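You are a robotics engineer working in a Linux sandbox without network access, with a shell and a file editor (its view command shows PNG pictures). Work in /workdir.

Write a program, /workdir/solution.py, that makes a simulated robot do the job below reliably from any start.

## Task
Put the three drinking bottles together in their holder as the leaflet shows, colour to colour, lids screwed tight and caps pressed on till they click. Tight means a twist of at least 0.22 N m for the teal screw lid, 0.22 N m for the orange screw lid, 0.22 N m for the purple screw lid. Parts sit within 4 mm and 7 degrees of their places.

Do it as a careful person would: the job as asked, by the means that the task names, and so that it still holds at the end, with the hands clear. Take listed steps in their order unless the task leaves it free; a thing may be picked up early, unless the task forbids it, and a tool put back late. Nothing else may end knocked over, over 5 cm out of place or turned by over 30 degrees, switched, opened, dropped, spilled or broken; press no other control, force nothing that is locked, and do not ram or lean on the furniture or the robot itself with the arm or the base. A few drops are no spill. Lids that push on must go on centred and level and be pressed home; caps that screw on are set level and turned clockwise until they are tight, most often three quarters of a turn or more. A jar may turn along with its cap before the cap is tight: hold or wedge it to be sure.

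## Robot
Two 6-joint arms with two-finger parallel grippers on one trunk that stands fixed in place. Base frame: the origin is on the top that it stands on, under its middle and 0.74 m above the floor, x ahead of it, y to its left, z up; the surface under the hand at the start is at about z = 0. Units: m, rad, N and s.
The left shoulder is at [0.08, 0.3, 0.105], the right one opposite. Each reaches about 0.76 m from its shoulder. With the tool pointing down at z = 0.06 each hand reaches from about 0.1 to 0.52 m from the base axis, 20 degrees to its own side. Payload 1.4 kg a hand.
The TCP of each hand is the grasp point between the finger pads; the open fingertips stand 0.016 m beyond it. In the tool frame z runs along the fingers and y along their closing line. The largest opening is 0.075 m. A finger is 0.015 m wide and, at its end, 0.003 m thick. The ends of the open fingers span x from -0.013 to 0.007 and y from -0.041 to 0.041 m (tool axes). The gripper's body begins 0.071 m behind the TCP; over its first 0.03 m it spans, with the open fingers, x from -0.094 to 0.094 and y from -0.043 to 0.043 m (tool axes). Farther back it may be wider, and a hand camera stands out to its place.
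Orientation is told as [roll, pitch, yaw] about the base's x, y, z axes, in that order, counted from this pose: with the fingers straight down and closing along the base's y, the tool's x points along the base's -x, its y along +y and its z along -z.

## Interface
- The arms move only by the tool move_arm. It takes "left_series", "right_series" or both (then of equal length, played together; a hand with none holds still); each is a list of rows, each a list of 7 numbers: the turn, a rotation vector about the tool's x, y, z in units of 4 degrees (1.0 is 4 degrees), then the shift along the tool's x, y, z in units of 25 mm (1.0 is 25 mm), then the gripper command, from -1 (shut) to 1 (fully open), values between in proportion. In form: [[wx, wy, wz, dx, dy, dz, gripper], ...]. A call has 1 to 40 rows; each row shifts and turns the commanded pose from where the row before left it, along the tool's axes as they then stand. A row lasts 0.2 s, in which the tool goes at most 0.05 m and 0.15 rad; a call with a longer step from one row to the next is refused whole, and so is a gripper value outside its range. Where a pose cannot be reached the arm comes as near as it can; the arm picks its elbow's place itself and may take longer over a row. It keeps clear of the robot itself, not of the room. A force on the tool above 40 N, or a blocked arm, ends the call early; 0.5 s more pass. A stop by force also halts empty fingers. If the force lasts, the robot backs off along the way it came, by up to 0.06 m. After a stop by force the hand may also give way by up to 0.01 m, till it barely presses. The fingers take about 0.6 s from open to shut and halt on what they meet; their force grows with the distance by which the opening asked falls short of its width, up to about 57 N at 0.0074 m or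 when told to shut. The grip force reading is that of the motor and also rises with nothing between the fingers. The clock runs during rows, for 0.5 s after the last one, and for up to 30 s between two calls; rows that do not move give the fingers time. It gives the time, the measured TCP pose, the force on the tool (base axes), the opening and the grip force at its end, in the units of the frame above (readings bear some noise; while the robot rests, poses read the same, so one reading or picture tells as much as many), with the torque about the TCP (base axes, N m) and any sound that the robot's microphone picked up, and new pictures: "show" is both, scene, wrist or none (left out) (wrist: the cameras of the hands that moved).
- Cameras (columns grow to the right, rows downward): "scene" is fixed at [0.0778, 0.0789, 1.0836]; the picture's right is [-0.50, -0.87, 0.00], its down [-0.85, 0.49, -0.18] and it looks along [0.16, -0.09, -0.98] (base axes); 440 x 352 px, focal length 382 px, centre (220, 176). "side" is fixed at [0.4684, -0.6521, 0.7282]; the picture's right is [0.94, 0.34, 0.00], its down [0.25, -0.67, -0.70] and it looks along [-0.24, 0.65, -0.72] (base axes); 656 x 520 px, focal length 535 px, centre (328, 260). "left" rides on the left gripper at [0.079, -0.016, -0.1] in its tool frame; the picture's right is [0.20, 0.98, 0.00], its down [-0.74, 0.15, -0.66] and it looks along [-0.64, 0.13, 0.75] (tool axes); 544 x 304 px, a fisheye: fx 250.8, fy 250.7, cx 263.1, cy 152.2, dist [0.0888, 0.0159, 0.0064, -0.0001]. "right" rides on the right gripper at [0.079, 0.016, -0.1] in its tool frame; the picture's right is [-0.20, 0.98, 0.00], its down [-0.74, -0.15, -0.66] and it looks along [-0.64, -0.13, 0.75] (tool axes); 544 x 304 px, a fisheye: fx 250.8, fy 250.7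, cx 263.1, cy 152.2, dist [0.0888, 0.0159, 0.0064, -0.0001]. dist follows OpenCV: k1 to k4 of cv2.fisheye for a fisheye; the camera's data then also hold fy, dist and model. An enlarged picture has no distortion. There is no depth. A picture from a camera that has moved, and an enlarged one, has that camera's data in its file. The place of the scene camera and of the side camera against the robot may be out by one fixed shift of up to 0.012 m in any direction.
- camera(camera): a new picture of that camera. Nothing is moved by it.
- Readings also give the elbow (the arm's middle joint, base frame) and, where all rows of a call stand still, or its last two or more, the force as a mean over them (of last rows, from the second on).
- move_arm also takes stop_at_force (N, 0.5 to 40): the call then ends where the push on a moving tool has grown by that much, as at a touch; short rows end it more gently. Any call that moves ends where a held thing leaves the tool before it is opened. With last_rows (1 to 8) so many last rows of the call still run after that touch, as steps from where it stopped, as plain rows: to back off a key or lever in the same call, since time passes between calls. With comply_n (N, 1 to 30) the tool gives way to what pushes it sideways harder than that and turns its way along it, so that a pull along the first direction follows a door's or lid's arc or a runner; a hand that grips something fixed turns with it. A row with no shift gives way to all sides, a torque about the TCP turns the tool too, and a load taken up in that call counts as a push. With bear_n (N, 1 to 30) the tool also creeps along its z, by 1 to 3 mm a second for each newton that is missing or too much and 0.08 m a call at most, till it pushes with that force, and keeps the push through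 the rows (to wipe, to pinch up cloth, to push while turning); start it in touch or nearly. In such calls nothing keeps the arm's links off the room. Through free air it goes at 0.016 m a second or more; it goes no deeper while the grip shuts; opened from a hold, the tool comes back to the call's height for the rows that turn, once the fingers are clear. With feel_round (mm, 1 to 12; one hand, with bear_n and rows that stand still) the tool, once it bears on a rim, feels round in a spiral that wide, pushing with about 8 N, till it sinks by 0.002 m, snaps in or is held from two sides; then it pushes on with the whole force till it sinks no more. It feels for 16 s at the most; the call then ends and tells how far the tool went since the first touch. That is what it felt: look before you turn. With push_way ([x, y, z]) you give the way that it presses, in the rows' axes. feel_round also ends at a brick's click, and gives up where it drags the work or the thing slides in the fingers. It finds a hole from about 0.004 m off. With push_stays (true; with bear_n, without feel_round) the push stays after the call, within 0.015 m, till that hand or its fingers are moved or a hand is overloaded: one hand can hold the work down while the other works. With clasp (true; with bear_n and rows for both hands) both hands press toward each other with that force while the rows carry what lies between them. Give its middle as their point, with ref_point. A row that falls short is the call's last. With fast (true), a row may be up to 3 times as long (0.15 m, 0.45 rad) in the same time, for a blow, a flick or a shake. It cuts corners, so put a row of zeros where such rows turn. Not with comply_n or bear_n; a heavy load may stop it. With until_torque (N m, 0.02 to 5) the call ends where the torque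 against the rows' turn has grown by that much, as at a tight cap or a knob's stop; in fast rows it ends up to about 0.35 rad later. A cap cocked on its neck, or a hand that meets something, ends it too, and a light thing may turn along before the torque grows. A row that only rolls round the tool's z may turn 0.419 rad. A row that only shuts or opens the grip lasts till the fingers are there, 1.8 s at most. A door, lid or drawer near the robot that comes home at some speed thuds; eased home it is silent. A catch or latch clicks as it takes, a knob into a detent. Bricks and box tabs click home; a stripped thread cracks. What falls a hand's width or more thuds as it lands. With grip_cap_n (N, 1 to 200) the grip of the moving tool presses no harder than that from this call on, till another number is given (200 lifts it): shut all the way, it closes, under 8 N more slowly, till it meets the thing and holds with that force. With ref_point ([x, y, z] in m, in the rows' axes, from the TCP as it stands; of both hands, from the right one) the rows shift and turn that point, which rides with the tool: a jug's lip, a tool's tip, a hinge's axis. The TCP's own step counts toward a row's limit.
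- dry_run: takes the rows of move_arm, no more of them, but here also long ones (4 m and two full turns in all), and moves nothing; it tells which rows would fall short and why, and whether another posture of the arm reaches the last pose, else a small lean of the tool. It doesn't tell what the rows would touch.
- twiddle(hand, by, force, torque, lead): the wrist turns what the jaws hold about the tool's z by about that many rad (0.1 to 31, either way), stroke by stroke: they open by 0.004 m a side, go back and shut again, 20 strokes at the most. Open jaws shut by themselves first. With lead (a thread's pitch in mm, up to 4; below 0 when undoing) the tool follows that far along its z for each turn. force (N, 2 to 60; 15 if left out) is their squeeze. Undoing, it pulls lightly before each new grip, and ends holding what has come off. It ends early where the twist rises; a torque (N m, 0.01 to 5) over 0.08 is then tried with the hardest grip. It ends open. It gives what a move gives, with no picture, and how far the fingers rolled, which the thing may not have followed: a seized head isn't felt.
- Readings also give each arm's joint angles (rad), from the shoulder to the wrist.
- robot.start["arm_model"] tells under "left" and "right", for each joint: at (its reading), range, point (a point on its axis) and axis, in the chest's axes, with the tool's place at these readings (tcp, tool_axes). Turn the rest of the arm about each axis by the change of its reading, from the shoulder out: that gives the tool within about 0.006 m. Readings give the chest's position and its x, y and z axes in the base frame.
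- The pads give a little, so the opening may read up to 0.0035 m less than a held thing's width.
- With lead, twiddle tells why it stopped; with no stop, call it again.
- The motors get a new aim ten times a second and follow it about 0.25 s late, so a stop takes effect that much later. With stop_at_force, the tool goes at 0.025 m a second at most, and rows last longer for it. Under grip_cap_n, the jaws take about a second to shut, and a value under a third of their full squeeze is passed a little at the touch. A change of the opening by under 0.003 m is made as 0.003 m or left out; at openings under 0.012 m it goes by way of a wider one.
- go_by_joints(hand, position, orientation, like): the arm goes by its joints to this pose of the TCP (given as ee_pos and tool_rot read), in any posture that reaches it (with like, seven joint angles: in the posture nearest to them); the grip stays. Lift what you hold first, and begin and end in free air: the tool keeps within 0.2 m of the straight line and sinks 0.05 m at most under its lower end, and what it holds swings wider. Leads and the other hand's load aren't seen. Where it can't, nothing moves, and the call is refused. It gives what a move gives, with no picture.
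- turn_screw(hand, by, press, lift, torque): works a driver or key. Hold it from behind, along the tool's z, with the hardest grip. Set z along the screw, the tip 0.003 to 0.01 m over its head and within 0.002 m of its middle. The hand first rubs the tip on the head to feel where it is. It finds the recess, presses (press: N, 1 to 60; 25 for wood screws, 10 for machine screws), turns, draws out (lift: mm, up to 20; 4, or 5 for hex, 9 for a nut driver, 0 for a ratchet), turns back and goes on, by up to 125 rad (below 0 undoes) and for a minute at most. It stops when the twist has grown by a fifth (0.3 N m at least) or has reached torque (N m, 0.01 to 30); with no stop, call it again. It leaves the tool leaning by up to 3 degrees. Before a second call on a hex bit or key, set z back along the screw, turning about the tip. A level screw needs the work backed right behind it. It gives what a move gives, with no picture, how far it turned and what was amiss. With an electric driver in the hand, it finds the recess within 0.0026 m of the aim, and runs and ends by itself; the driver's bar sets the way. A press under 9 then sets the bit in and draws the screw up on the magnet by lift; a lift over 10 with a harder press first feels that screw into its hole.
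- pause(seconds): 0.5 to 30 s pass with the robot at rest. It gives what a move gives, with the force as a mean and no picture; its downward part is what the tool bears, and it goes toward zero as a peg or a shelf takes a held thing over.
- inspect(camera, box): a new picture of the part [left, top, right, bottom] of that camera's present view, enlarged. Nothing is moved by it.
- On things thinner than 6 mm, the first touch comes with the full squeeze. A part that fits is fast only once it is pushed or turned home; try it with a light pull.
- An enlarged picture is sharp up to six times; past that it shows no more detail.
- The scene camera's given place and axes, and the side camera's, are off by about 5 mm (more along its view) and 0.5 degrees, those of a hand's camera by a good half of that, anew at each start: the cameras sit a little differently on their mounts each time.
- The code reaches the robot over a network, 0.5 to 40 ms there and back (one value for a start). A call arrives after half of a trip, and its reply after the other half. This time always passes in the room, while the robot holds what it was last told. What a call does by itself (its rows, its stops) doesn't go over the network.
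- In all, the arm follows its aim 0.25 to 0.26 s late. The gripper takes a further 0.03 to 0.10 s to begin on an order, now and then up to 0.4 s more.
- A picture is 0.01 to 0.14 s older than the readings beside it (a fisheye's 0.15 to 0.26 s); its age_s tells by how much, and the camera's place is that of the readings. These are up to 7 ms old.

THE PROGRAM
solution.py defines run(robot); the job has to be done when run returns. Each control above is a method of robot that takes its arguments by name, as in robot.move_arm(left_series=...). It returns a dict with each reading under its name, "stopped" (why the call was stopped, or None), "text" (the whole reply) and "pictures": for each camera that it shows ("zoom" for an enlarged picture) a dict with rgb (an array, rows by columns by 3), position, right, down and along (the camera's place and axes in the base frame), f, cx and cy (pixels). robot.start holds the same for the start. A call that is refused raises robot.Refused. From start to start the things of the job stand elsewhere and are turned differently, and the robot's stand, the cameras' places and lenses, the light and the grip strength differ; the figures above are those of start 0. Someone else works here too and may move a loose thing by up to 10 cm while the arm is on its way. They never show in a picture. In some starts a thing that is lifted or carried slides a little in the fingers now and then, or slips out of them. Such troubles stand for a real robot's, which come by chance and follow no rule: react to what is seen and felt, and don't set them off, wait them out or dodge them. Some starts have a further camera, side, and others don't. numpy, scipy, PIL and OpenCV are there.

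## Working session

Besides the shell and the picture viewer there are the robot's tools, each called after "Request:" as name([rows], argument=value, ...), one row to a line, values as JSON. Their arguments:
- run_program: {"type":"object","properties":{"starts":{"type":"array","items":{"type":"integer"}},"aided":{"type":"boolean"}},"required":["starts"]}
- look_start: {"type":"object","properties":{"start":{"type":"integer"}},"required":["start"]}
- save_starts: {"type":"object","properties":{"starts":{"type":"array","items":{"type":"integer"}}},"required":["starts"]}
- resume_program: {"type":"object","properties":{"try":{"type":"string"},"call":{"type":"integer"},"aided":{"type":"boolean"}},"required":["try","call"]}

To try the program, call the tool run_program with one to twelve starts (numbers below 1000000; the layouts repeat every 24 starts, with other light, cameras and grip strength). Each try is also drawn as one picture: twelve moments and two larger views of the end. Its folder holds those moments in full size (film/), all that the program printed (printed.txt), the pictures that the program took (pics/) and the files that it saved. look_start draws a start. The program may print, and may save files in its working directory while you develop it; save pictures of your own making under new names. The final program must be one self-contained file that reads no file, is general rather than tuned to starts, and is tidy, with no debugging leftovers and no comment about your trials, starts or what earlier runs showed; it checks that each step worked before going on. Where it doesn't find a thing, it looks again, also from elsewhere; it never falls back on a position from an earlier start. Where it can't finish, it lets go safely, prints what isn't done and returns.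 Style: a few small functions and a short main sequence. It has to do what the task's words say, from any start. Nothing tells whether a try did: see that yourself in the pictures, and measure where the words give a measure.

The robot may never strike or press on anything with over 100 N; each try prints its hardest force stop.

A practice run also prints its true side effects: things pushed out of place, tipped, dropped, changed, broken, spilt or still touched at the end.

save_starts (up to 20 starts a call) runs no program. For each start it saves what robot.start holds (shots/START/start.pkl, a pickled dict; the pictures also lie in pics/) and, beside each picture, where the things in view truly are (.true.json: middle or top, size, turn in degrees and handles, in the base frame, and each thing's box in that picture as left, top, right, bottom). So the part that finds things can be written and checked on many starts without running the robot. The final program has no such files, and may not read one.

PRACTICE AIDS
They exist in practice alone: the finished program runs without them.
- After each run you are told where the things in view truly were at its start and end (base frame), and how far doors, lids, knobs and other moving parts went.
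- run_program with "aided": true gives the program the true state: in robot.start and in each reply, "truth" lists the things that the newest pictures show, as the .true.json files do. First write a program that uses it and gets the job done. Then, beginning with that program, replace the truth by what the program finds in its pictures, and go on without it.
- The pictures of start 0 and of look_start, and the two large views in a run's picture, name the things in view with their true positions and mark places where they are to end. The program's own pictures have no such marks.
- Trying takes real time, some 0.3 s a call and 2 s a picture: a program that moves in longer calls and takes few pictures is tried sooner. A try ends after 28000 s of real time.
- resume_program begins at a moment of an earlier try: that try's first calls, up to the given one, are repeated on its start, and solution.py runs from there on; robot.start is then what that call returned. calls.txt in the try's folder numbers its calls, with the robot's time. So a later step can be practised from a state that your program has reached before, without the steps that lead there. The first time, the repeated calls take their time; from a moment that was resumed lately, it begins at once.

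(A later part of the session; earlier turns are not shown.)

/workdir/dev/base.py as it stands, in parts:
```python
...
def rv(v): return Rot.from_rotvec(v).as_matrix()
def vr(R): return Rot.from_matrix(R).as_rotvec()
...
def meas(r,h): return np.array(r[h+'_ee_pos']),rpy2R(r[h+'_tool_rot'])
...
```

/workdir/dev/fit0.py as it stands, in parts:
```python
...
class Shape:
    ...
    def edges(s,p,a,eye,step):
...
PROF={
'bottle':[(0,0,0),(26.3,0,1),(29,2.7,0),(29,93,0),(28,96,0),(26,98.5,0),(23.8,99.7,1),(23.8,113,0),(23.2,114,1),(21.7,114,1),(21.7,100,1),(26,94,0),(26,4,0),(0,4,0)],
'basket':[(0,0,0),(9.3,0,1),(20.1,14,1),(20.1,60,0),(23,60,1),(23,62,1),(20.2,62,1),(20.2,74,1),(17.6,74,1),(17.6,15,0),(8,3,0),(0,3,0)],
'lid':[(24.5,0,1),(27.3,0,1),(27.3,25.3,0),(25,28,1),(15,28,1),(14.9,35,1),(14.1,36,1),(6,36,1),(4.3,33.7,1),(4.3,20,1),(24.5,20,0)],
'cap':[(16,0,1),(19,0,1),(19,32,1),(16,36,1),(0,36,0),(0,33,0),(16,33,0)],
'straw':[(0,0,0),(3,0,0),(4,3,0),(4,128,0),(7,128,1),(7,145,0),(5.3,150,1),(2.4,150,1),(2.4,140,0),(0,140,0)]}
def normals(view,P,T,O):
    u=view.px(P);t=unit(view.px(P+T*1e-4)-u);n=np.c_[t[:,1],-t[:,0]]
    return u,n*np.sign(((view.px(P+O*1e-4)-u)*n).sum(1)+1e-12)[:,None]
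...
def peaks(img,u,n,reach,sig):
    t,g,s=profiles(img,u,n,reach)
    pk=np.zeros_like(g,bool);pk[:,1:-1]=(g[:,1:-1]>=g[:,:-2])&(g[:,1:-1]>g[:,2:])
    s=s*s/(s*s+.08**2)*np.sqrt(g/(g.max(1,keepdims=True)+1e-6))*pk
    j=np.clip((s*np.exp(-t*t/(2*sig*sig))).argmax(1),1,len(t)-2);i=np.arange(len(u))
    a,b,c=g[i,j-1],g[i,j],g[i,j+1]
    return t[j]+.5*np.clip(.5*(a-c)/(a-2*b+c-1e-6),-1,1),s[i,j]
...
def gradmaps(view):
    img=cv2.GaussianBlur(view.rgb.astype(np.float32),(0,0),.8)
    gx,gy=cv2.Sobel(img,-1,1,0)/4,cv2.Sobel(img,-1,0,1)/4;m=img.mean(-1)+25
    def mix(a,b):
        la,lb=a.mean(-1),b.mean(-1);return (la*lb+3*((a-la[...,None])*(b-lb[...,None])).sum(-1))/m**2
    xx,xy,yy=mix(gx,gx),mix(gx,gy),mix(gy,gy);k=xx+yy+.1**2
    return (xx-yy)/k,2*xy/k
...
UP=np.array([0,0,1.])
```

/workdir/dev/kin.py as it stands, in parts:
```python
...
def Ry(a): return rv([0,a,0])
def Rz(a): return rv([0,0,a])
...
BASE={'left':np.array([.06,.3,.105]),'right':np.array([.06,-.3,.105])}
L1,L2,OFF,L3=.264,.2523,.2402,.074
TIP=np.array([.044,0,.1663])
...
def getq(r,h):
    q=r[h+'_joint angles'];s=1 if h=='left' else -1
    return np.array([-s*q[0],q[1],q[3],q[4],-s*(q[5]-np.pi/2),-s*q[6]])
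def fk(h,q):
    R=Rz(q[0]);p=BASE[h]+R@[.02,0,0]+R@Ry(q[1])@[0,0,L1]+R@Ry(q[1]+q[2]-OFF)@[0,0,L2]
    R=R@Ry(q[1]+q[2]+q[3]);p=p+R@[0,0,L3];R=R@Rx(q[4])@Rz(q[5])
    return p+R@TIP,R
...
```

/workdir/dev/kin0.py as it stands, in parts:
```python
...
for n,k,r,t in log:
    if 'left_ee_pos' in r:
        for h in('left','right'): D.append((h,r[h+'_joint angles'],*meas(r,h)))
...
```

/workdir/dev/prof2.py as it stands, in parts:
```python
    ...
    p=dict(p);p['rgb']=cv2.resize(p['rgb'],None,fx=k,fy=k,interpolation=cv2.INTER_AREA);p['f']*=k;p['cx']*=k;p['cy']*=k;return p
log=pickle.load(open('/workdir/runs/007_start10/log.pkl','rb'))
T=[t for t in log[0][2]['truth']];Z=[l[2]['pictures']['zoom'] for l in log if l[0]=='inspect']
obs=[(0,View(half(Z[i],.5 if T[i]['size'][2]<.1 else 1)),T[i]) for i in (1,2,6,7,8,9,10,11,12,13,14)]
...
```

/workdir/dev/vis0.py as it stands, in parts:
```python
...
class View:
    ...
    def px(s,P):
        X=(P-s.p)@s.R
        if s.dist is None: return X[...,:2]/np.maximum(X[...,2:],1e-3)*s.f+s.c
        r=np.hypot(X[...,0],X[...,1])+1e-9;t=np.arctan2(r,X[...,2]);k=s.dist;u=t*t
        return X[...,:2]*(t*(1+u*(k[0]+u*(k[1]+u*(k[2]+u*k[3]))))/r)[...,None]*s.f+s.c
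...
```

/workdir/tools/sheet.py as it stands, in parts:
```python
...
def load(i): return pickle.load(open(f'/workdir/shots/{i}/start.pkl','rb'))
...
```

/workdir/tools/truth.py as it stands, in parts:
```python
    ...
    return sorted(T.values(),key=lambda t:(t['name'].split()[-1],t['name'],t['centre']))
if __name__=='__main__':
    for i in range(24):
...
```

View /workdir/view/a.png

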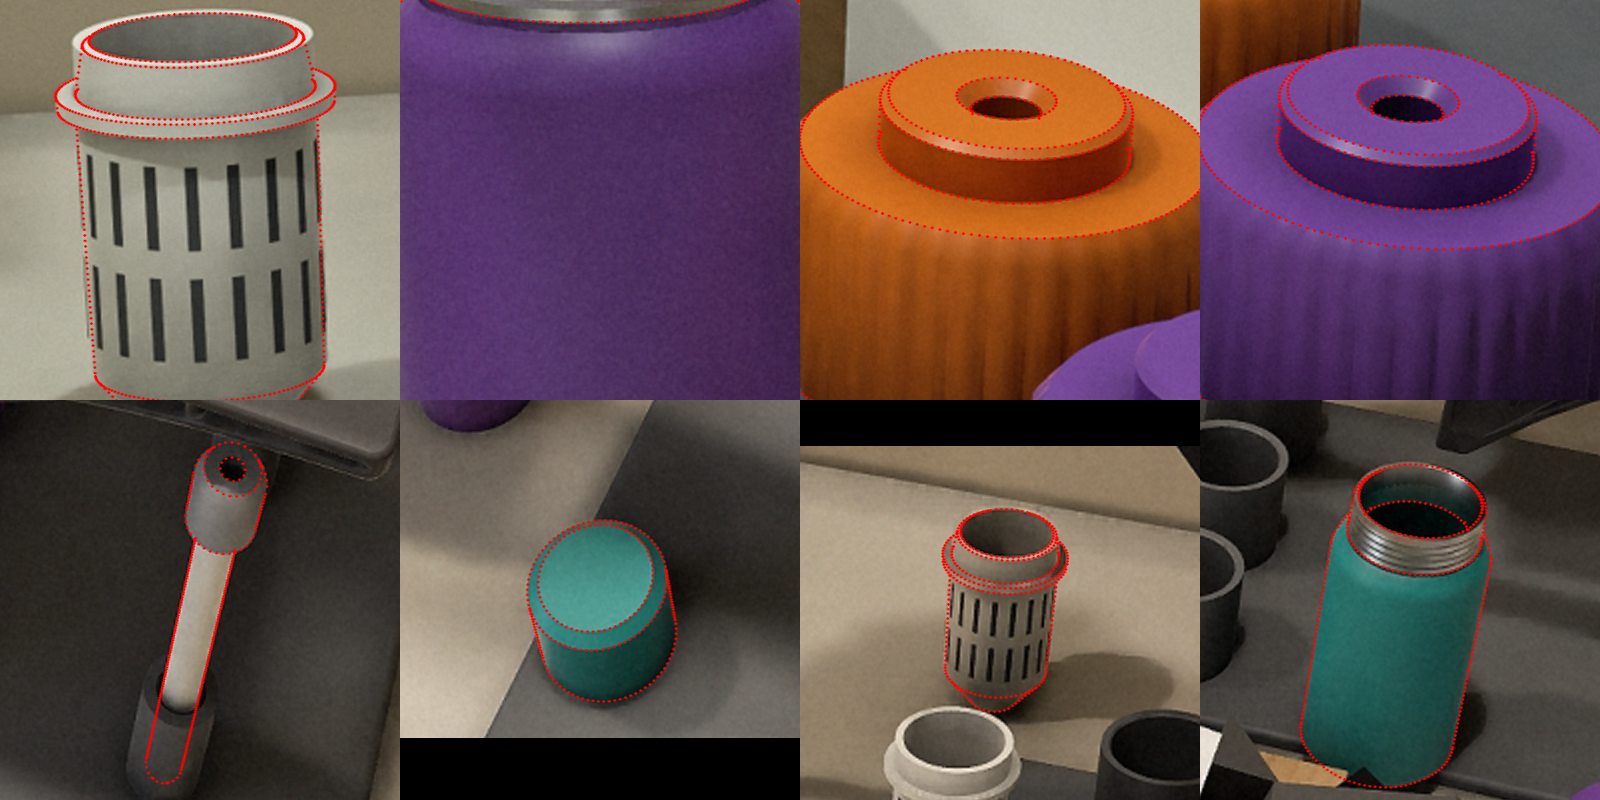

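```bash
cd /workdir/dev; python3 - <<'E'
s=open('fit0.py').read()
a=s.index("PROF={");b=s.index("def normals")
s=s[:a]+'''PROF={
'bottle':[(0,0,0),(26.7,0,1),(29,2.5,0),(29,91,0),(27.5,95,0),(25.3,97.7,0),(23.7,99.3,1),(23.7,112.5,0),(23.1,114,1),(21.7,114,1),(21.7,99,0),(26,94,0),(26,4,0),(0,4,0)],
'basket':[(0,0,0),(9,0,1),(20.3,14,1),(20.3,62,0),(23.8,62,1),(23.8,64.5,1),(20.4,64.5,1),(20.4,74,1),(17.8,74,1),(17.8,15,0),(8,3,0),(0,3,0)],
'lid':[(24.5,0,1),(28.4,0,1),(28.5,25.4,0),(26.1,29,1),(16,29,1),(16,35,1),(15,36,1),(6.3,36,1),(4.5,34.2,1),(4.5,26,1),(24.5,26,0)],
'cap':[(16.3,0,1),(19.5,0,1),(19.5,32,1),(16,36,1),(0,36,0),(0,33,0),(16.3,33,0)],
'straw':[(0,0,0),(3,0,0),(4,3,0),(4,128,0),(7,128,1),(7,145.5,0),(5.5,150,1),(2.4,150,1),(2.4,140,0),(0,140,0)]}
SH={k:Shape(v) for k,v in PROF.items()}
'''+s[b:]
open('fit0.py','w').write(s)
E
cat > cal1.py <<'E'
from fit0 import *
from kin import *
import glob,sys
def camfit(v,objs):
    A,B=[cv2.GaussianBlur(x,(0,0),1.8) for x in gradmaps(v)];H,W=A.shape
    img=cv2.GaussianBlur(v.rgb.astype(np.float32),(0,0),.6)
    def pts():
        E=[]
        for i,(sh,p) in enumerate(objs):
            if (p-v.p)@v.R[:,2]<.05: continue
            P,T,O,*_=sh.edges(p,UP,v.p,.002);ok=P[:,2]>(.06 if sh.h>.14 else 0);E.append((P[ok],T[ok],O[ok],np.full(ok.sum(),i)))
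        P,T,O,I=[np.concatenate(x) for x in zip(*E)];u,n=normals(v,P,T,O);ok=(u>2).all(1)&(u<[W-3,H-3]).all(1)
        return P[ok],u[ok],n[ok],I[ok]
    P,u,n,I=pts()
    if len(P)<100: return None
    R0=v.R;rng=np.random.default_rng(0);best=np.zeros(3);c2,s2=n[:,0]**2-n[:,1]**2,2*n[:,0]*n[:,1]
    for sg,N in((.05,3000),(.012,600),(.005,300)):
        w=best+rng.normal(0,sg,(N,3));X=np.einsum('nij,pj->npi',Rot.from_rotvec(w).as_matrix(),(P-v.p)[::2])+v.p
        uv=np.round(v.px(X)).astype(int);x,y=uv[...,0].clip(0,W-1),uv[...,1].clip(0,H-1)
        best=w[(A[y,x]*c2[::2]+B[y,x]*s2[::2]).sum(1).argmax()]
    v.R=rv(-best)@v.R
    for sig in(5,4,4,3,3,2,2,1.5,1.2,1.2):
        P,u,n,I=pts();r,w=peaks(img,u,n,int(2*sig+1),sig)
        G=np.stack([((v.px(P+e*1e-4)-u)*n).sum(1)*1e4 for e in np.eye(3)],1);J=np.c_[G,np.cross(P-v.p,G)];x=np.zeros(6)
        for it in range(4):
            ww=w/(1+((r-J@x)/(sig*.4))**2)**2;M=J.T@(J*ww[:,None])+np.diag([1e4]*3+[1e2]*3);x=np.linalg.solve(M,J.T@(ww*r))
        v.p=v.p-x[:3];v.R=rv(-x[3:])@v.R
    sc=w*np.exp(-r*r/2)
    return sc.mean(),np.sqrt(np.diag(np.linalg.inv(M)))*[1000,1000,1000,57,57,57],sum(sc[I==i].sum()>25 for i in set(I))
if __name__=='__main__':
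  D=[]
  for d in sys.argv[1:]:
    log=pickle.load(open(d+'/log.pkl','rb'));T=log[0][2]['truth']
    objs=[(SH[t['name'].split()[-1]],np.array(t['centre'])-UP*t['size'][2]/2) for t in T if t.get('tilt',1)==0 and t['name'].split()[-1] in SH]
    last=log[0][2];prev=last
    for n,k,r,_ in log:
        if 'left_ee_pos' in r: prev=last;last=r
        for h in BASE:
            if h in r.get('pictures',{}):
                v=View(r['pictures'][h]);p0,R0=v.p.copy(),v.R.copy();o=camfit(v,objs)
                if o is None or o[0]<.45 or o[2]<3: continue
                tp,tR=meas(last,h);Q=v.R@R0.T;dt=v.p+Q@(tp-p0)-tp
                D.append(dict(run=d,h=h,q=getq(last,h),qprev=getq(prev,h),p0=p0,R0=R0,p=v.p,R=v.R,sd=o[1]))
  for e in sorted(D,key=lambda e:(e['run'],e['h'],e['q'][5])):
    tp,tR=fk(e['h'],e['q']);Q=e['R']@e['R0'].T
    print(e['run'][-7:],e['h'][0],np.degrees(e['q']).round().astype(int),'tcp',((e['p']+Q@(tp-e['p0'])-tp)*1000).round(1),'rot',np.degrees(vr(Q)).round(1),'intool',np.degrees(tR.T@vr(Q)).round(1),e['sd'].max().round(1))
  pickle.dump(D,open('cal.pkl','wb'))
E
python3 cal1.py ../runs/006_start*
```

```text
_start0 l [-50 -28 105  83 -13 -31] tcp [ 2.  11.1 -3.9] rot [ 3.3  0.1 -0.2] intool [-2.7  1.1  1.4] 0.4
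_start0 l [-32 -35 107  74   1   2] tcp [-0.1  9.5 -1.6] rot [2.6 0.5 0. ] intool [-1.5  1.9  1. ] 0.6
_start0 l [-23 -14  94  81   1   4] tcp [-0.6  7.5 -0.7] rot [ 2.7  1.5 -0.1] intool [-1.5  2.6  0.7] 0.6
_start0 l [-12 -17  99  79   9  25] tcp [-1.6  6.1 -1.5] rot [ 2.1  1.8 -0.2] intool [-0.4  2.7  0.4] 0.6
_start0 l [ -2 -38 109  77  16  25] tcp [-1.8  5.1 -4.2] rot [1.5 2.1 0. ] intool [-0.2  2.6  0.2] 0.6
_start0 l [-18 -38 111  76  19  27] tcp [ 2.2  7.  -4.7] rot [2.4 2.  0.1] intool [-0.   3.1 -0.1] 0.6
_start0 l [-15 -28 101  78  21  34] tcp [ 0.5  6.3 -5.6] rot [ 2.2  1.7 -0. ] intool [ 0.2  2.8 -0.1] 0.5
_start0 l [-10 -40 111  82  26  42] tcp [ 1.5  6.6 -6.1] rot [ 1.9  1.7 -0. ] intool [ 0.4  2.5 -0.3] 0.6
_start0 l [  2 -14  97  78  22  48] tcp [-0.8  2.4 -2. ] rot [ 1.4  2.2 -0.2] intool [ 0.8  2.5 -0.2] 0.5
_start0 l [-4  3 79 83 20 52] tcp [ 1.7  4.3 -1.7] rot [ 1.8  2.4 -0.2] intool [ 1.1  2.8 -0.3] 0.4
_start0 l [-25  -5  96  84 -21 104] tcp [4.  2.3 0.8] rot [ 2.1  1.7 -0.5] intool [2.2 0.6 1.5] 0.8
_start0 l [-23   5  85  83 -24 106] tcp [1.8 0.8 3.7] rot [ 1.5  0.7 -0.4] intool [1.2 0.7 1. ] 0.9
_start0 l [-30  -1  94  80 -23 109] tcp [2.  0.5 1.1] rot [ 2.8  0.8 -0.4] intool [2.2 1.3 1.5] 0.5
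_start0 l [-37  -5  96  81 -23 109] tcp [2.9 1.6 0.3] rot [ 3.   0.7 -0.4] intool [2.4 1.2 1.5] 0.5
_start0 r [ -12    4   86   81   21 -113] tcp [-6.8 -3.5  9.7] rot [-1.9 -3.4 -1.2] intool [2.4 2.4 2.3] 1.6
_start0 r [  12  -16  106   81   23 -112] tcp [-3.8 -3.5  6.3] rot [-0.1 -3.1 -1.2] intool [1.8 1.8 2.2] 0.8
_start0 r [  27   -5   94   82   22 -111] tcp [-3.8 -0.5  6.6] rot [ 0.4 -3.2 -1.1] intool [1.9 2.  2. ] 0.6
_start0 r [   5  -10  100   83   20 -111] tcp [-3.4 -3.5  5.4] rot [-0.4 -3.1 -1.1] intool [2.1 1.6 2. ] 1.0
_start0 r [   7   -4   96   81   23 -110] tcp [-4.1 -2.2  6.2] rot [-0.3 -3.3 -1.1] intool [2.1 1.7 2.1] 0.9
_start0 r [  12   -6   97   81   24 -107] tcp [-3.8 -1.4  6. ] rot [-0.3 -3.3 -1.1] intool [2.1 1.8 2.2] 0.9
_start0 r [ 0 26 73 83  0  0] tcp [ 0.2  2.1 -0.1] rot [-1.1 -2.2 -1. ] intool [ 1.1 -2.2  1.1] 0.4
_start0 r [ 46 -32 106  82  20  39] tcp [-3.7  8.3  5.5] rot [ 1.7 -2.4 -1.5] intool [-0.6 -2.5  2.1] 0.6
_start0 r [  2 -10 101  82 -23 107] tcp [ 2.8 -3.3  1.7] rot [-1.  -2.  -1.3] intool [-2.5 -0.5  0.4] 0.7
_start0 r [ -4  -3  92  83 -21 111] tcp [ 2.  -3.5  2.2] rot [-1.1 -1.9 -1.1] intool [-2.5 -0.3  0.2] 0.5
_start0 r [  2  -7  99  79 -21 113] tcp [ 2.7 -3.8  2.6] rot [-1.  -2.  -1.4] intool [-2.6 -0.3  0.4] 0.6
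_start0 r [-21  -3  91  82 -22 114] tcp [-0.3 -7.3  2.9] rot [-1.3 -1.9 -1.2] intool [-2.5  0.3  0.2] 0.8
start23 l [-43 -18 100  80 -25 -53] tcp [ 2.7  4.  -2.1] rot [ 1.9  1.2 -1.6] intool [-1.   0.7  2.5] 0.4
start23 l [-42 -21  98  81 -24 -45] tcp [ 1.9  3.  -2.5] rot [ 1.7  1.3 -1.4] intool [-0.9  1.   2.2] 0.6
start23 l [-34 -16  97  83 -12 -34] tcp [ 1.7  2.6 -2. ] rot [ 1.4  1.2 -1.8] intool [-0.7  1.2  2.2] 0.4
start23 l [-32 -27 104  83 -14 -33] tcp [ 1.6  2.  -2.1] rot [ 1.4  1.4 -2. ] intool [-0.5  1.3  2.4] 0.4
start23 l [-25 -13  92  82 -11 -32] tcp [ 0.7  2.2 -1.7] rot [ 1.1  1.5 -1.7] intool [-0.5  1.3  2.1] 0.5
start23 l [-21 -14  97  77 -12 -30] tcp [ 0.8  1.5 -1.2] rot [ 0.8  1.9 -1.8] intool [-0.4  1.7  2.2] 0.5
start23 l [-43 -30 102  79 -17 -28] tcp [ 2.4  3.2 -3.3] rot [ 2.   1.  -1.5] intool [-0.7  1.3  2.2] 0.4
start23 l [-19  11  71  82  -9 -25] tcp [ 0.9  0.8 -1.6] rot [ 0.8  1.9 -1.9] intool [-0.3  1.8  2.1] 0.4
start23 l [  0   5 100  76   0   0] tcp [ 1.8 -1.6  0.4] rot [-0.4  1.6 -1.8] intool [0.4 1.6 1.8] 0.2
start23 l [ 5 -7 90 80  6 18] tcp [ 0.4 -2.  -1.5] rot [ 0.2  2.  -1.5] intool [0.7 2.  1.3] 0.4
start23 l [-2  0 84 83  7 26] tcp [ 0.5 -1.8 -0.7] rot [ 0.4  1.9 -1.7] intool [1.  1.8 1.5] 0.3
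start23 l [ 10 -27 103  84  13  32] tcp [-0.7 -2.7 -1.5] rot [ 0.3  1.8 -1.6] intool [1.  1.7 1.2] 0.4
start23 l [ 2 -1 79 81 16 38] tcp [ 0.4 -2.  -2. ] rot [ 0.6  1.7 -1.6] intool [1.3 1.7 1.2] 0.4
start23 l [ -8 -14  96  82  14  39] tcp [ 0.4 -0.7 -1.4] rot [ 0.8  1.5 -1.5] intool [1.1 1.6 1.2] 0.3
start23 l [ 9  4 80 79 15 40] tcp [ 0.6 -3.9 -1.5] rot [ 0.3  1.8 -1.9] intool [1.5 1.7 1.4] 0.3
start23 l [ 2 -5 88 83 15 47] tcp [ 0.2 -3.  -1.3] rot [ 0.5  1.6 -1.8] intool [1.4 1.5 1.4] 0.3
start23 l [17 -5 87 80 18 47] tcp [-0.1 -4.3 -2.5] rot [-0.   1.7 -1.6] intool [1.5 1.4 1.1] 0.3
start23 r [  -5   -4   95   81   20 -113] tcp [ 0.7  4.6 -2.6] rot [ 0.7  3.3 -2. ] intool [-3.5 -1.6  0.8] 1.2
start23 r [  -4    1   90   82   20 -113] tcp [ 1.3  3.3 -4. ] rot [ 0.9  3.5 -2. ] intool [-3.6 -1.9  0.8] 1.1
start23 r [   0   -1   91   81   21 -113] tcp [ 1.4  3.5 -5.1] rot [ 0.6  3.5 -1.9] intool [-3.6 -1.8  0.6] 1.4
start23 r [  -1   -3   91   84   19 -112] tcp [ 0.5  3.1 -4.1] rot [ 0.5  3.5 -2.2] intool [-3.7 -1.7  0.9] 1.4
start23 r [   1   -6   97   82   19 -112] tcp [ 0.1  2.4 -5.8] rot [ 0.7  3.7 -2.4] intool [-3.8 -2.   1.1] 1.1
start23 r [   5   -2   93   81   22 -112] tcp [ 1.6  3.3 -2.7] rot [-0.7  3.7 -2. ] intool [-4.1 -1.   0.4] 1.1
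start23 r [  12    4   86   82   22 -111] tcp [-1.6 -5.  -9.6] rot [ 1.   3.3 -2.4] intool [-3.1 -2.6  1.2] 0.8
start23 r [  13    5   86   81   22 -111] tcp [-1.  -4.2 -9.4] rot [ 1.   3.4 -2.1] intool [-3.  -2.6  1. ] 0.8
start23 r [  13    8   82   82   22 -110] tcp [-0.3 -3.8 -9.2] rot [ 0.4  3.5 -2.3] intool [-3.5 -2.2  1. ] 1.1
start23 r [  16   -4   96   80   23 -109] tcp [-1.6 -6.3 -9.4] rot [ 0.9  3.1 -2.3] intool [-2.8 -2.5  1.2] 0.7
start23 r [ -12  -12  102   82   23 -109] tcp [-2.1  5.6 -4.3] rot [ 1.6  2.4 -2.4] intool [-3.1 -1.8  1.3] 1.3
start23 r [   7  -10  100   83   21 -108] tcp [-1.9 -3.  -8.8] rot [ 1.5  3.2 -2.3] intool [-3.  -2.6  1.2] 1.0
start23 r [   2   -6   97   82   24 -107] tcp [ 0.7  2.5 -6.6] rot [ 0.8  3.5 -2.2] intool [-3.7 -1.8  0.7] 1.3
start23 r [-33   7  99  75   0 -34] tcp [ 3.3 12.4 -2.9] rot [ 3.7  1.6 -2.8] intool [-3.7  1.6  2.7] 0.8
_start3 l [-28   3  81  80 -30 -61] tcp [-0.4 10.4 -8.5] rot [-0.   4.6  0.6] intool [-2.6  3.6  1. ] 0.4
_start3 l [-38 -14  97  73 -26 -45] tcp [  0.9  12.3 -10.9] rot [0.7 4.5 0. ] intool [-1.3  4.3  0.9] 0.6
_start3 l [-30 -20 102  76 -22 -43] tcp [-1.   8.6 -8.6] rot [-0.3  4.4  0.2] intool [-1.   4.3  0.4] 0.4
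_start3 l [-43 -27 101  82 -20 -39] tcp [  0.2  11.7 -11.6] rot [1.  4.3 0.1] intool [-0.9  4.3  0.5] 0.3
_start3 l [-37 -21 101  81 -15 -37] tcp [-0.5 10.7 -9.3] rot [0.5 4.4 0.4] intool [-0.8  4.4 -0.1] 0.3
_start3 l [-13   6  76  82 -12 -36] tcp [-2.4  5.  -5.9] rot [-1.2  4.3  0.4] intool [-0.7  4.4 -0.2] 0.4
_start3 l [-20   2  83  70 -15 -30] tcp [-1.1  6.6 -9.2] rot [-0.9  4.6  0.3] intool [-0.3  4.7 -0.2] 0.4
_start3 l [-19   0  81  80 -11 -29] tcp [-2.   5.  -7.2] rot [-1.2  4.5  0.2] intool [ 0.1  4.7 -0.2] 0.5
_start3 l [-20 -26 102  78 -11 -21] tcp [ -2.3   4.7 -10.3] rot [-1.   4.5  0.1] intool [ 0.6  4.5 -0.4] 0.6
_start3 l [ -8  -4  88  80  -4 -12] tcp [-2.3  2.5 -5.5] rot [-2.1  4.3  0.7] intool [ 1.5  4.5 -1.1] 0.6
_start3 l [-8  1 83 74 -1 -2] tcp [-2.9  0.5 -8.4] rot [-1.8  4.6  0.2] intool [ 2.   4.4 -1. ] 0.6
_start3 l [ 0 26 78 78  0  0] tcp [ 0.7 -1.4 -0.2] rot [-2.4  4.   1.3] intool [ 2.5  4.  -1.3] 0.2
_start3 l [ -5 -29 108  69   6  10] tcp [ -1.8  -1.4 -10.9] rot [-1.9  4.4 -0.1] intool [ 2.7  3.7 -1.5] 0.4
_start3 l [-2 -5 83 79 13 27] tcp [-2.9 -1.9 -7.3] rot [-2.3  4.5  0.2] intool [ 3.7  2.6 -2.1] 0.3
_start3 l [-16   8  85  81 -23 106] tcp [ -2.6   6.3 -11.4] rot [-1.4  5.   1.1] intool [ 3.7 -3.8  0.4] 0.4
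_start3 l [  1   3  86  83 -21 112] tcp [ -2.8  -1.7 -12. ] rot [-2.8  4.4  1.1] intool [ 3.4 -4.1  0.2] 0.6
_start3 r [  17  -13  101   83   22 -113] tcp [-2.4 -0.3 -4.2] rot [ 2.2  0.2 -2.8] intool [ 0.  -1.8  3. ] 0.5
_start3 r [   2   -6   96   81   21 -113] tcp [-1.8 -0.7 -3.6] rot [ 2.6 -0.4 -2.7] intool [ 0.3 -2.2  3.1] 0.7
_start3 r [   6  -13  104   80   23 -112] tcp [-0.9 -0.5 -4.1] rot [ 2.6 -0.1 -2.6] intool [ 0.1 -2.3  2.9] 0.6
_start3 r [   4   -5   95   81   21 -111] tcp [-2.6 -1.6 -3.2] rot [ 2.6 -0.5 -2.9] intool [ 0.3 -2.2  3.3] 0.6
_start3 r [  15   -7   97   81   22 -110] tcp [-2.6 -1.5 -3.4] rot [ 2.3  0.  -2.9] intool [-0.  -2.   3.2] 0.5
_start3 r [   7   -6   97   82   24 -109] tcp [-2.  -1.  -3.9] rot [ 2.5 -0.3 -2.7] intool [ 0.1 -2.2  3. ] 0.7
_start3 r [   3   -2   94   81   23 -106] tcp [-1.9 -0.4 -3.2] rot [ 2.5 -0.7 -2.7] intool [ 0.2 -2.2  3. ] 0.7
_start3 r [   8    1   90   83   24 -105] tcp [-1.9 -2.4 -3.3] rot [ 2.4 -0.5 -2.9] intool [ 0.  -2.1  3.2] 0.6
_start3 r [   3   -7   98   83   24 -103] tcp [-1.5 -0.4 -4. ] rot [ 2.5 -0.6 -2.7] intool [-0.  -2.3  2.9] 0.8
_start3 r [-33 -12  97  81 -33 -64] tcp [ 0.1 -1.2  2.5] rot [ 3.3  0.4 -2.5] intool [-0.9 -1.6  3.7] 0.5
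_start3 r [ 0 26 73 82  0  0] tcp [ 1.4 -1.6 -0.2] rot [ 1.4  0.9 -3.3] intool [-1.5  0.9  3.2] 0.5
_start3 r [-16   2  91  81 -24 108] tcp [-1.4 -3.7  2.3] rot [ 2.3  1.3 -2.9] intool [0.9 1.3 3.6] 0.6
_start8 l [-30  10  76  79 -33 -63] tcp [-0.6  5.4 -3.4] rot [-2.7  1.4  2.2] intool [-0.2  2.7 -2.6] 0.3
_start8 l [-18  -6  94  67 -27 -43] tcp [-2.9  4.2 -3.5] rot [-3.3  1.   1.4] intool [ 1.   2.5 -2.5] 0.6
_start8 l [-31  -7  91  81 -12 -38] tcp [-1.7  5.1 -1.1] rot [-2.1  2.4  2.7] intool [ 0.7  2.7 -3.1] 0.6
_start8 l [-16 -11  94  78 -15 -36] tcp [-1.2  2.7 -2.2] rot [-3.1  1.6  2.4] intool [ 1.   2.6 -3.1] 0.4
_start8 l [-11 -23  99  84  -3  -9] tcp [-1.2 -0.3 -1.4] rot [-2.8  2.   2.5] intool [ 1.8  1.9 -3.4] 0.4
_start8 l [ 10 -10  92  83   0   3] tcp [ 0.4 -1.2 -1. ] rot [-3.4  1.   2.7] intool [ 2.4  1.5 -3.4] 0.8
_start8 l [-5 -4 79 82  2  6] tcp [-1.1  0.2 -1. ] rot [-2.9  2.2  2.5] intool [ 2.   1.6 -3.6] 0.5
_start8 l [  4 -18  92  79   8  15] tcp [-1.3 -2.5 -1.5] rot [-3.3  1.8  2. ] intool [ 2.3  1.  -3.5] 0.4
_start8 l [22  0 79 81 13 33] tcp [ 0.7 -4.3 -0.5] rot [-3.7  1.   2.4] intool [ 2.5  0.2 -3.8] 0.9
_start8 l [  8 -15  97  83  11  34] tcp [-0.2 -2.4 -1.1] rot [-3.   1.6  2.8] intool [ 2.3  0.  -3.7] 0.4
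_start8 l [ 21 -23 103  76  18  34] tcp [ 0.8 -4.2 -0.9] rot [-4.1  1.2  2. ] intool [ 2.8 -0.1 -3.8] 0.4
_start8 l [ 19 -35 108  80  22  36] tcp [ 0.7 -4.5 -0.2] rot [-3.8  1.4  1.8] intool [ 2.3 -0.2 -3.8] 0.4
_start8 l [  7 -11  94  78  16  39] tcp [-1.1 -1.4 -0.6] rot [-3.2  2.1  2.6] intool [ 2.4 -0.1 -3.9] 0.3
_start8 l [16 -4 85 83 13 39] tcp [ 0.1 -3.2 -0.6] rot [-3.4  1.5  2.6] intool [ 2.5 -0.1 -3.7] 0.4
_start8 l [ 39   6 101  73   0  39] tcp [ 5.6 -4.4 -1.7] rot [-2.9 -0.4  3.4] intool [ 2.9 -0.4 -3.4] 0.4
_start8 l [20 -6 90 76 21 43] tcp [ 0.4 -2.2 -0.2] rot [-3.7  1.7  2.5] intool [ 2.4 -0.3 -4.1] 0.4
_start8 l [28 -6 87 80 22 48] tcp [ 1.5 -4.  -0.1] rot [-3.9  1.1  2.3] intool [ 2.4 -0.6 -4. ] 0.5
_start8 r [ 0 26 73 82  0  1] tcp [-1.2  1.9  0.4] rot [-0.8 -0.4  5.6] intool [ 0.9 -0.4 -5.6] 0.5
_start8 r [ -1   2  90  82 -21 108] tcp [-4.   4.3  1.3] rot [-1.2 -2.7  5.4] intool [-0.8 -0.4 -6.1] 0.6
_start8 r [-48 -14 103  84 -20 110] tcp [-2.   4.2  0.9] rot [-2.4 -0.7  5.3] intool [-0.3 -0.3 -5.8] 1.6
_start8 r [-25  -6  97  81 -21 111] tcp [-2.5  3.8  1. ] rot [-2.  -1.8  5.2] intool [-0.5 -0.2 -5.8] 0.7
_start8 r [ -7  -7  96  83 -23 111] tcp [-3.4  3.5  0.3] rot [-1.6 -2.6  5.2] intool [-0.6 -0.3 -6. ] 0.6
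_start8 r [ -1   6  83  83 -22 111] tcp [-2.2  2.8  1.3] rot [-1.4 -2.6  5. ] intool [-0.7 -0.4 -5.8] 0.6
_start8 r [-20   1  90  81 -23 111] tcp [-1.8  3.3 -0.3] rot [-1.9 -1.8  5.1] intool [-0.3 -0.3 -5.7] 0.5
_start8 r [ -5  -6  95  83 -23 111] tcp [-3.   2.8  0.4] rot [-1.5 -2.7  5.1] intool [-0.7 -0.3 -5.9] 0.6
_start8 r [-14 -12 101  83 -21 112] tcp [-3.4  2.3  0.7] rot [-1.5 -2.4  5.3] intool [-0.5  0.1 -5.9] 0.8
_start8 r [ -6   0  89  82 -23 112] tcp [-4.2  2.3  2.4] rot [-1.4 -3.   5. ] intool [-0.9  0.2 -6. ] 0.6
_start8 r [-27   1  91  79 -22 112] tcp [-2.8  3.4  1.5] rot [-2.3 -1.8  5.1] intool [-0.6 -0.1 -5.9] 0.5
_start8 r [  0  -9  97  83 -23 112] tcp [-3.6  2.3  0.7] rot [-1.2 -2.8  5.3] intool [-0.5 -0.2 -6.1] 0.8
_start8 r [-12  -1  89  83 -22 113] tcp [-2.8  2.5  1.6] rot [-1.7 -2.5  5. ] intool [-0.8 -0.1 -5.8] 0.5
_start8 r [ -3 -14 105  80 -23 113] tcp [-3.2  2.3  0.1] rot [-1.5 -2.7  5.2] intool [-0.6 -0.2 -6. ] 0.6
```

```bash
cd /workdir/dev; cat > cal2.py <<'E'
from kin import *
from scipy.optimize import least_squares
import sys
D=pickle.load(open('cal.pkl','rb'))
G={}
for e in D: G.setdefault((e['run'],e['h']),[]).append(e)
def grav(h,q):
    R=Rz(q[0]);s=BASE[h]+R@[.02,0,0];e=s+R@Ry(q[1])@[0,0,L1];w=e+R@Ry(q[1]+q[2]-OFF)@[0,0,L2]
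    p,T=fk(h,q);W=p-T@TIP;c=W+T@[0,0,.06]
    M=[(1.4,(s+e)/2,1),(1.0,(e+w)/2,2),(.45,(w+W)/2,3),(.7,c,5)]
    ax=[None,R[:,1],R[:,1],R[:,1],R@Ry(q[1]+q[2]+q[3])[:,0],T[:,2]];o=[None,s,e,w,W,W]
    return np.array([0]+[sum(np.cross(x-o[j],[0,0,-9.8*m])@ax[j] for m,x,k in M if k>=j) for j in range(1,6)])
names=dict(dq=6,base=3,brot=3,tool=3,crot=3,comp=4,gain=6,back=6,link=2)
sd=dict(dq=.05,base=.03,brot=.03,tool=.03,crot=.02,comp=.01,gain=.02,back=.01,link=.003)
def pred(e,P):
    h,q=e['h'],e['q'];p,R=fk(h,q);cp,cR=R.T@(e['p0']-p),R.T@e['R0']
    if 'g' not in e: e['g']=grav(h,q)
    q2=q+P['dq']+np.r_[0,P['comp'],0]*e['g']+P['gain']*(q-[0,.4,1.3,1.4,0,0])+P['back']*np.sign(q-e['qprev'])
    p,R=fk(h,q2);Q=rv(P['brot']);p=BASE[h]+Q@(p-BASE[h])+P['base'];R=Q@R
    return p+R@(cp+P['tool']),R@rv(P['crot'])@cR
for use in (['dq','base'],['dq','tool'],['dq','tool','crot'],['dq','base','tool','crot'],['dq','base','tool','crot','brot'],['dq','tool','crot','comp'],['dq','base','tool','crot','comp'],['dq','base','tool','crot','gain'],['dq','base','tool','crot','back']):
    out=[];print(use)
    for key,E in G.items():
        if len(E)<10: continue
        def un(x):
            P={k:np.zeros(n) for k,n in names.items()};i=0
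            for k in use: P[k]=x[i:i+names[k]]*sd[k];i+=names[k]
            return P
        def res(x,raw=False):
            P=un(x);r=[]
            for e in E:
                p,R=pred(e,P);w=vr(e['R']@R.T);piv=e['p']+e['R'][:,2]*.25
                r.append(np.r_[(e['p']-p+np.cross(w,piv-e['p']))*1000,np.degrees(w)])
            r=np.array(r)
            return r if raw else np.r_[(r/[.7,.7,.7,.25,.25,.25]).ravel(),x]
        o=least_squares(res,np.zeros(sum(names[k] for k in use)),loss='soft_l1');r=res(o.x,True);out.append(np.sqrt((r**2).mean(0)))
        if use in(['dq','tool','crot'],['dq','base','tool','crot']): P=un(o.x);print('   ',key[0][-7:],key[1][0],*[(k,(P[k]*(1000 if k in('base','tool') else 57.3)).round(1)) for k in use])
    print('  rms',np.mean(out,0).round(2),np.max(out,0).round(2))
E
python3 cal2.py | sed 's/array//g'
```

```text
['dq', 'base']
  rms [1.15 1.18 0.97 0.28 0.25 0.14] [1.82 1.95 2.22 0.67 0.48 0.19]
['dq', 'tool']
  rms [1.06 1.53 1.72 0.3  0.29 0.15] [2.18 3.3  3.84 0.68 0.47 0.19]
['dq', 'tool', 'crot']
    _start0 r ('dq', ([ 0.3, -2.2,  3.2, -3.5,  1.2,  1.2])) ('tool', ([ 1.9,  3.5, -7.9])) ('crot', ([0.1, 0. , 0.2]))
    _start0 l ('dq', ([-0.6,  0.9, -1.4,  2.5, -1.7,  0.2])) ('tool', ([0.3, 5. , 3.6])) ('crot', ([ 0.1,  0.1, -0. ]))
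    start23 l ('dq', ([-0.2,  0.4,  0.1,  1.1, -0.2,  1.4])) ('tool', ([-5. ,  0.1,  0.3])) ('crot', ([0.4, 0.2, 0.2]))
    start23 r ('dq', ([ 0.3,  3. , -1.4,  1. , -1.3,  1.9])) ('tool', ([ 1.9,  3.2, -4.4])) ('crot', ([-1.7,  0.1,  0.2]))
    _start3 l ('dq', ([ 1. ,  2.3, -3.6,  5.3,  2.1, -0.1])) ('tool', ([-3. ,  3.5, 12. ])) ('crot', ([0.4, 0. , 0. ]))
    _start3 r ('dq', ([-1.2,  0.4, -0.1,  0.3, -1.8,  1.9])) ('tool', ([-0.2, -0.1, -0.7])) ('crot', ([ 0.4, -0.3,  0.3]))
    _start8 l ('dq', ([ 1. ,  0.2,  0.1,  1.1,  2.2, -2.2])) ('tool', ([-4.2,  3.2,  0.5])) ('crot', ([ 0.4,  0.2, -0.3]))
    _start8 r ('dq', ([ 0.7, -0.8,  0.6, -0.5,  0.7, -4.6])) ('tool', ([ 0.1,  1.7, -1.4])) ('crot', ([-0.1,  0.3, -0.4]))
  rms [1.01 1.53 1.65 0.27 0.2  0.14] [2.11 3.26 3.92 0.62 0.3  0.26]
['dq', 'base', 'tool', 'crot']
    _start0 r ('dq', ([ 0.4,  0. , -0.5, -2.1,  1.2,  1.3])) ('base', ([-9.6, -0.9, -2. ])) ('tool', ([ 0.8,  3.3, -2.1])) ('crot', ([0. , 0. , 0.2]))
    _start0 l ('dq', ([-0.4, -0.3,  0.3,  2.2, -1.4,  0.2])) ('base', ([ 8. , -1.8, -2.2])) ('tool', ([ 0.3,  2.7, -2.7])) ('crot', ([-0.1,  0.2,  0. ]))
    start23 l ('dq', ([-0. ,  0. , -0.6,  2.3, -0.3,  1.5])) ('base', ([ 7.8, -2.9, -5.6])) ('tool', ([-1.2,  0.5, -2.5])) ('crot', ([0.5, 0.1, 0.2]))
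    start23 r ('dq', ([-0.2, -0.4,  0.6,  3. , -1.1,  1.7])) ('base', ([ 17.4,  -1.9, -16.8])) ('tool', ([  2.5,   1.2, -15.9])) ('crot', ([-1. ,  0.1,  0.2]))
    _start3 l ('dq', ([ 0.8, -0.4, -0.6,  5.4,  2.4, -0.3])) ('base', ([18.2,  1.9, -9.6])) ('tool', ([-1.2, -0.1, -0.1])) ('crot', ([ 0.2, -0.3, -0. ]))
    _start3 r ('dq', ([-0.4,  0.4, -1.2,  1.4, -1.8,  2.6])) ('base', ([ 0.3, -4.8, -5.3])) ('tool', ([-0.7, -1.2, -1.7])) ('crot', ([ 0.2, -0.2,  0.4]))
    _start8 l ('dq', ([ 0.6, -0.3, -0.5,  2.2,  2.3, -2.5])) ('base', ([ 6.5,  3.9, -7.1])) ('tool', ([-2.9,  1.1, -3. ])) ('crot', ([ 0.1,  0.2, -0.3]))
    _start8 r ('dq', ([ 0.4, -0.2, -0.3, -0.2,  0.7, -4.8])) ('base', ([ -0.5,   3.2, -13.4])) ('tool', ([  2.8,   1.3, -12.8])) ('crot', ([ 0.1,  0.3, -0.4]))
  rms [0.45 0.62 0.91 0.23 0.2  0.14] [0.85 0.97 2.28 0.62 0.33 0.23]
['dq', 'base', 'tool', 'crot', 'brot']
  rms [0.42 0.6  0.97 0.21 0.2  0.12] [0.75 0.87 2.56 0.56 0.37 0.17]
['dq', 'tool', 'crot', 'comp']
  rms [0.73 1.59 1.02 0.26 0.3  0.14] [1.2  3.26 2.03 0.62 0.69 0.26]
['dq', 'base', 'tool', 'crot', 'comp']
  rms [0.45 0.6  0.83 0.23 0.19 0.14] [0.85 0.83 1.94 0.62 0.33 0.25]
['dq', 'base', 'tool', 'crot', 'gain']
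  rms [0.43 0.57 0.81 0.22 0.18 0.12] [0.85 0.75 1.93 0.62 0.3  0.18]
['dq', 'base', 'tool', 'crot', 'back']
  rms [0.43 0.47 0.8  0.23 0.2  0.12] [0.8  0.91 1.66 0.63 0.36 0.25]
```

```bash
cd /workdir/dev; cat > grip1.py <<'E'
from fit0 import *
from kin import *
from cal1 import camfit
log=pickle.load(open('/workdir/runs/005_start0/log.pkl','rb'));T=log[0][2]['truth']
objs=[(SH[t['name'].split()[-1]],np.array(t['centre'])-UP*t['size'][2]/2) for t in T if t.get('tilt',1)==0 and t['name'].split()[-1] in SH]
dq=np.radians([0.4,0,-.5,-2.1,1.2,1.3]);base=np.array([-9.6,-.9,-2])/1000
def box(x0,x1,y0,y1,z0,z1):
    c=np.array([[x,y,z] for x in(x0,x1) for y in(y0,y1) for z in(z0,z1)])
    return [(c[i],c[j]) for i in range(8) for j in range(i) if bin(i^j).count('1')==1]
def model(w):
    L=[]
    for s in(1,-1):
        y=w/2
        inner=[(4,16),(-6,16),(-14,0),(-28,-20),(-50,-40),(-85,-58),(-85,-66),(-3,-66),(-1,-30)]
        L+=[(np.array([a[0],s*y,a[1]]),np.array([b[0],s*y,b[1]])) for a,b in zip(inner,inner[1:]+inner[:1])]
        L+=[(np.array([0,s*(y+3),16]),np.array([-3,s*(y+22),-60])),(np.array([-3,s*(y+22),-60]),np.array([-85,s*(y+22),-60]))]
    L+=box(-94,6,-43,43,-71,-90)+box(-74,-14,-30,30,-90,-166)+box(68,92,4,28,-88,-114)
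    return L
ims=[];last=None
for n,k,r,_ in log:
    if 'right_ee_pos' in r: last=r
    for c,pic in r.get('pictures',{}).items():
        if c=='side' and n=='camera' or c=='right':
            v=View(pic);q=getq(last,'right')
            if c=='side': camfit(v,objs);p,R=fk('right',q+dq);p=p+base
            else: p,R=fk('right',q)
            sc=2.4 if c=='side' else 1.2
            im=cv2.resize((255*(v.rgb[:,:,::-1]/255.)**.55).astype(np.uint8),None,fx=sc,fy=sc,interpolation=cv2.INTER_CUBIC)
            for a,b in model(last['right_grip_width']*1000):
                u=(v.px(p+np.linspace(a,b,8)@R.T/1000)+.5)*sc
                if np.abs(u).max()<3000: cv2.polylines(im,[u.astype(np.int32)],False,(0,255,0),1,cv2.LINE_AA)
            if c=='side':
                u=(v.px(p+R@[-.02,0,-.08])*sc).astype(int);im=im[u[1]-250:u[1]+250,u[0]-326:u[0]+326]
            ims.append(cv2.copyMakeBorder(im,0,500-im.shape[0],0,660-im.shape[1],0))
ims=[ims[i] for i in(0,7,2,4,6,8)]
cv2.imwrite('../view/a.png',np.vstack([np.hstack(ims[:3]),np.hstack(ims[3:6])]))
E
python3 grip1.py
```

```text
(no output)
```

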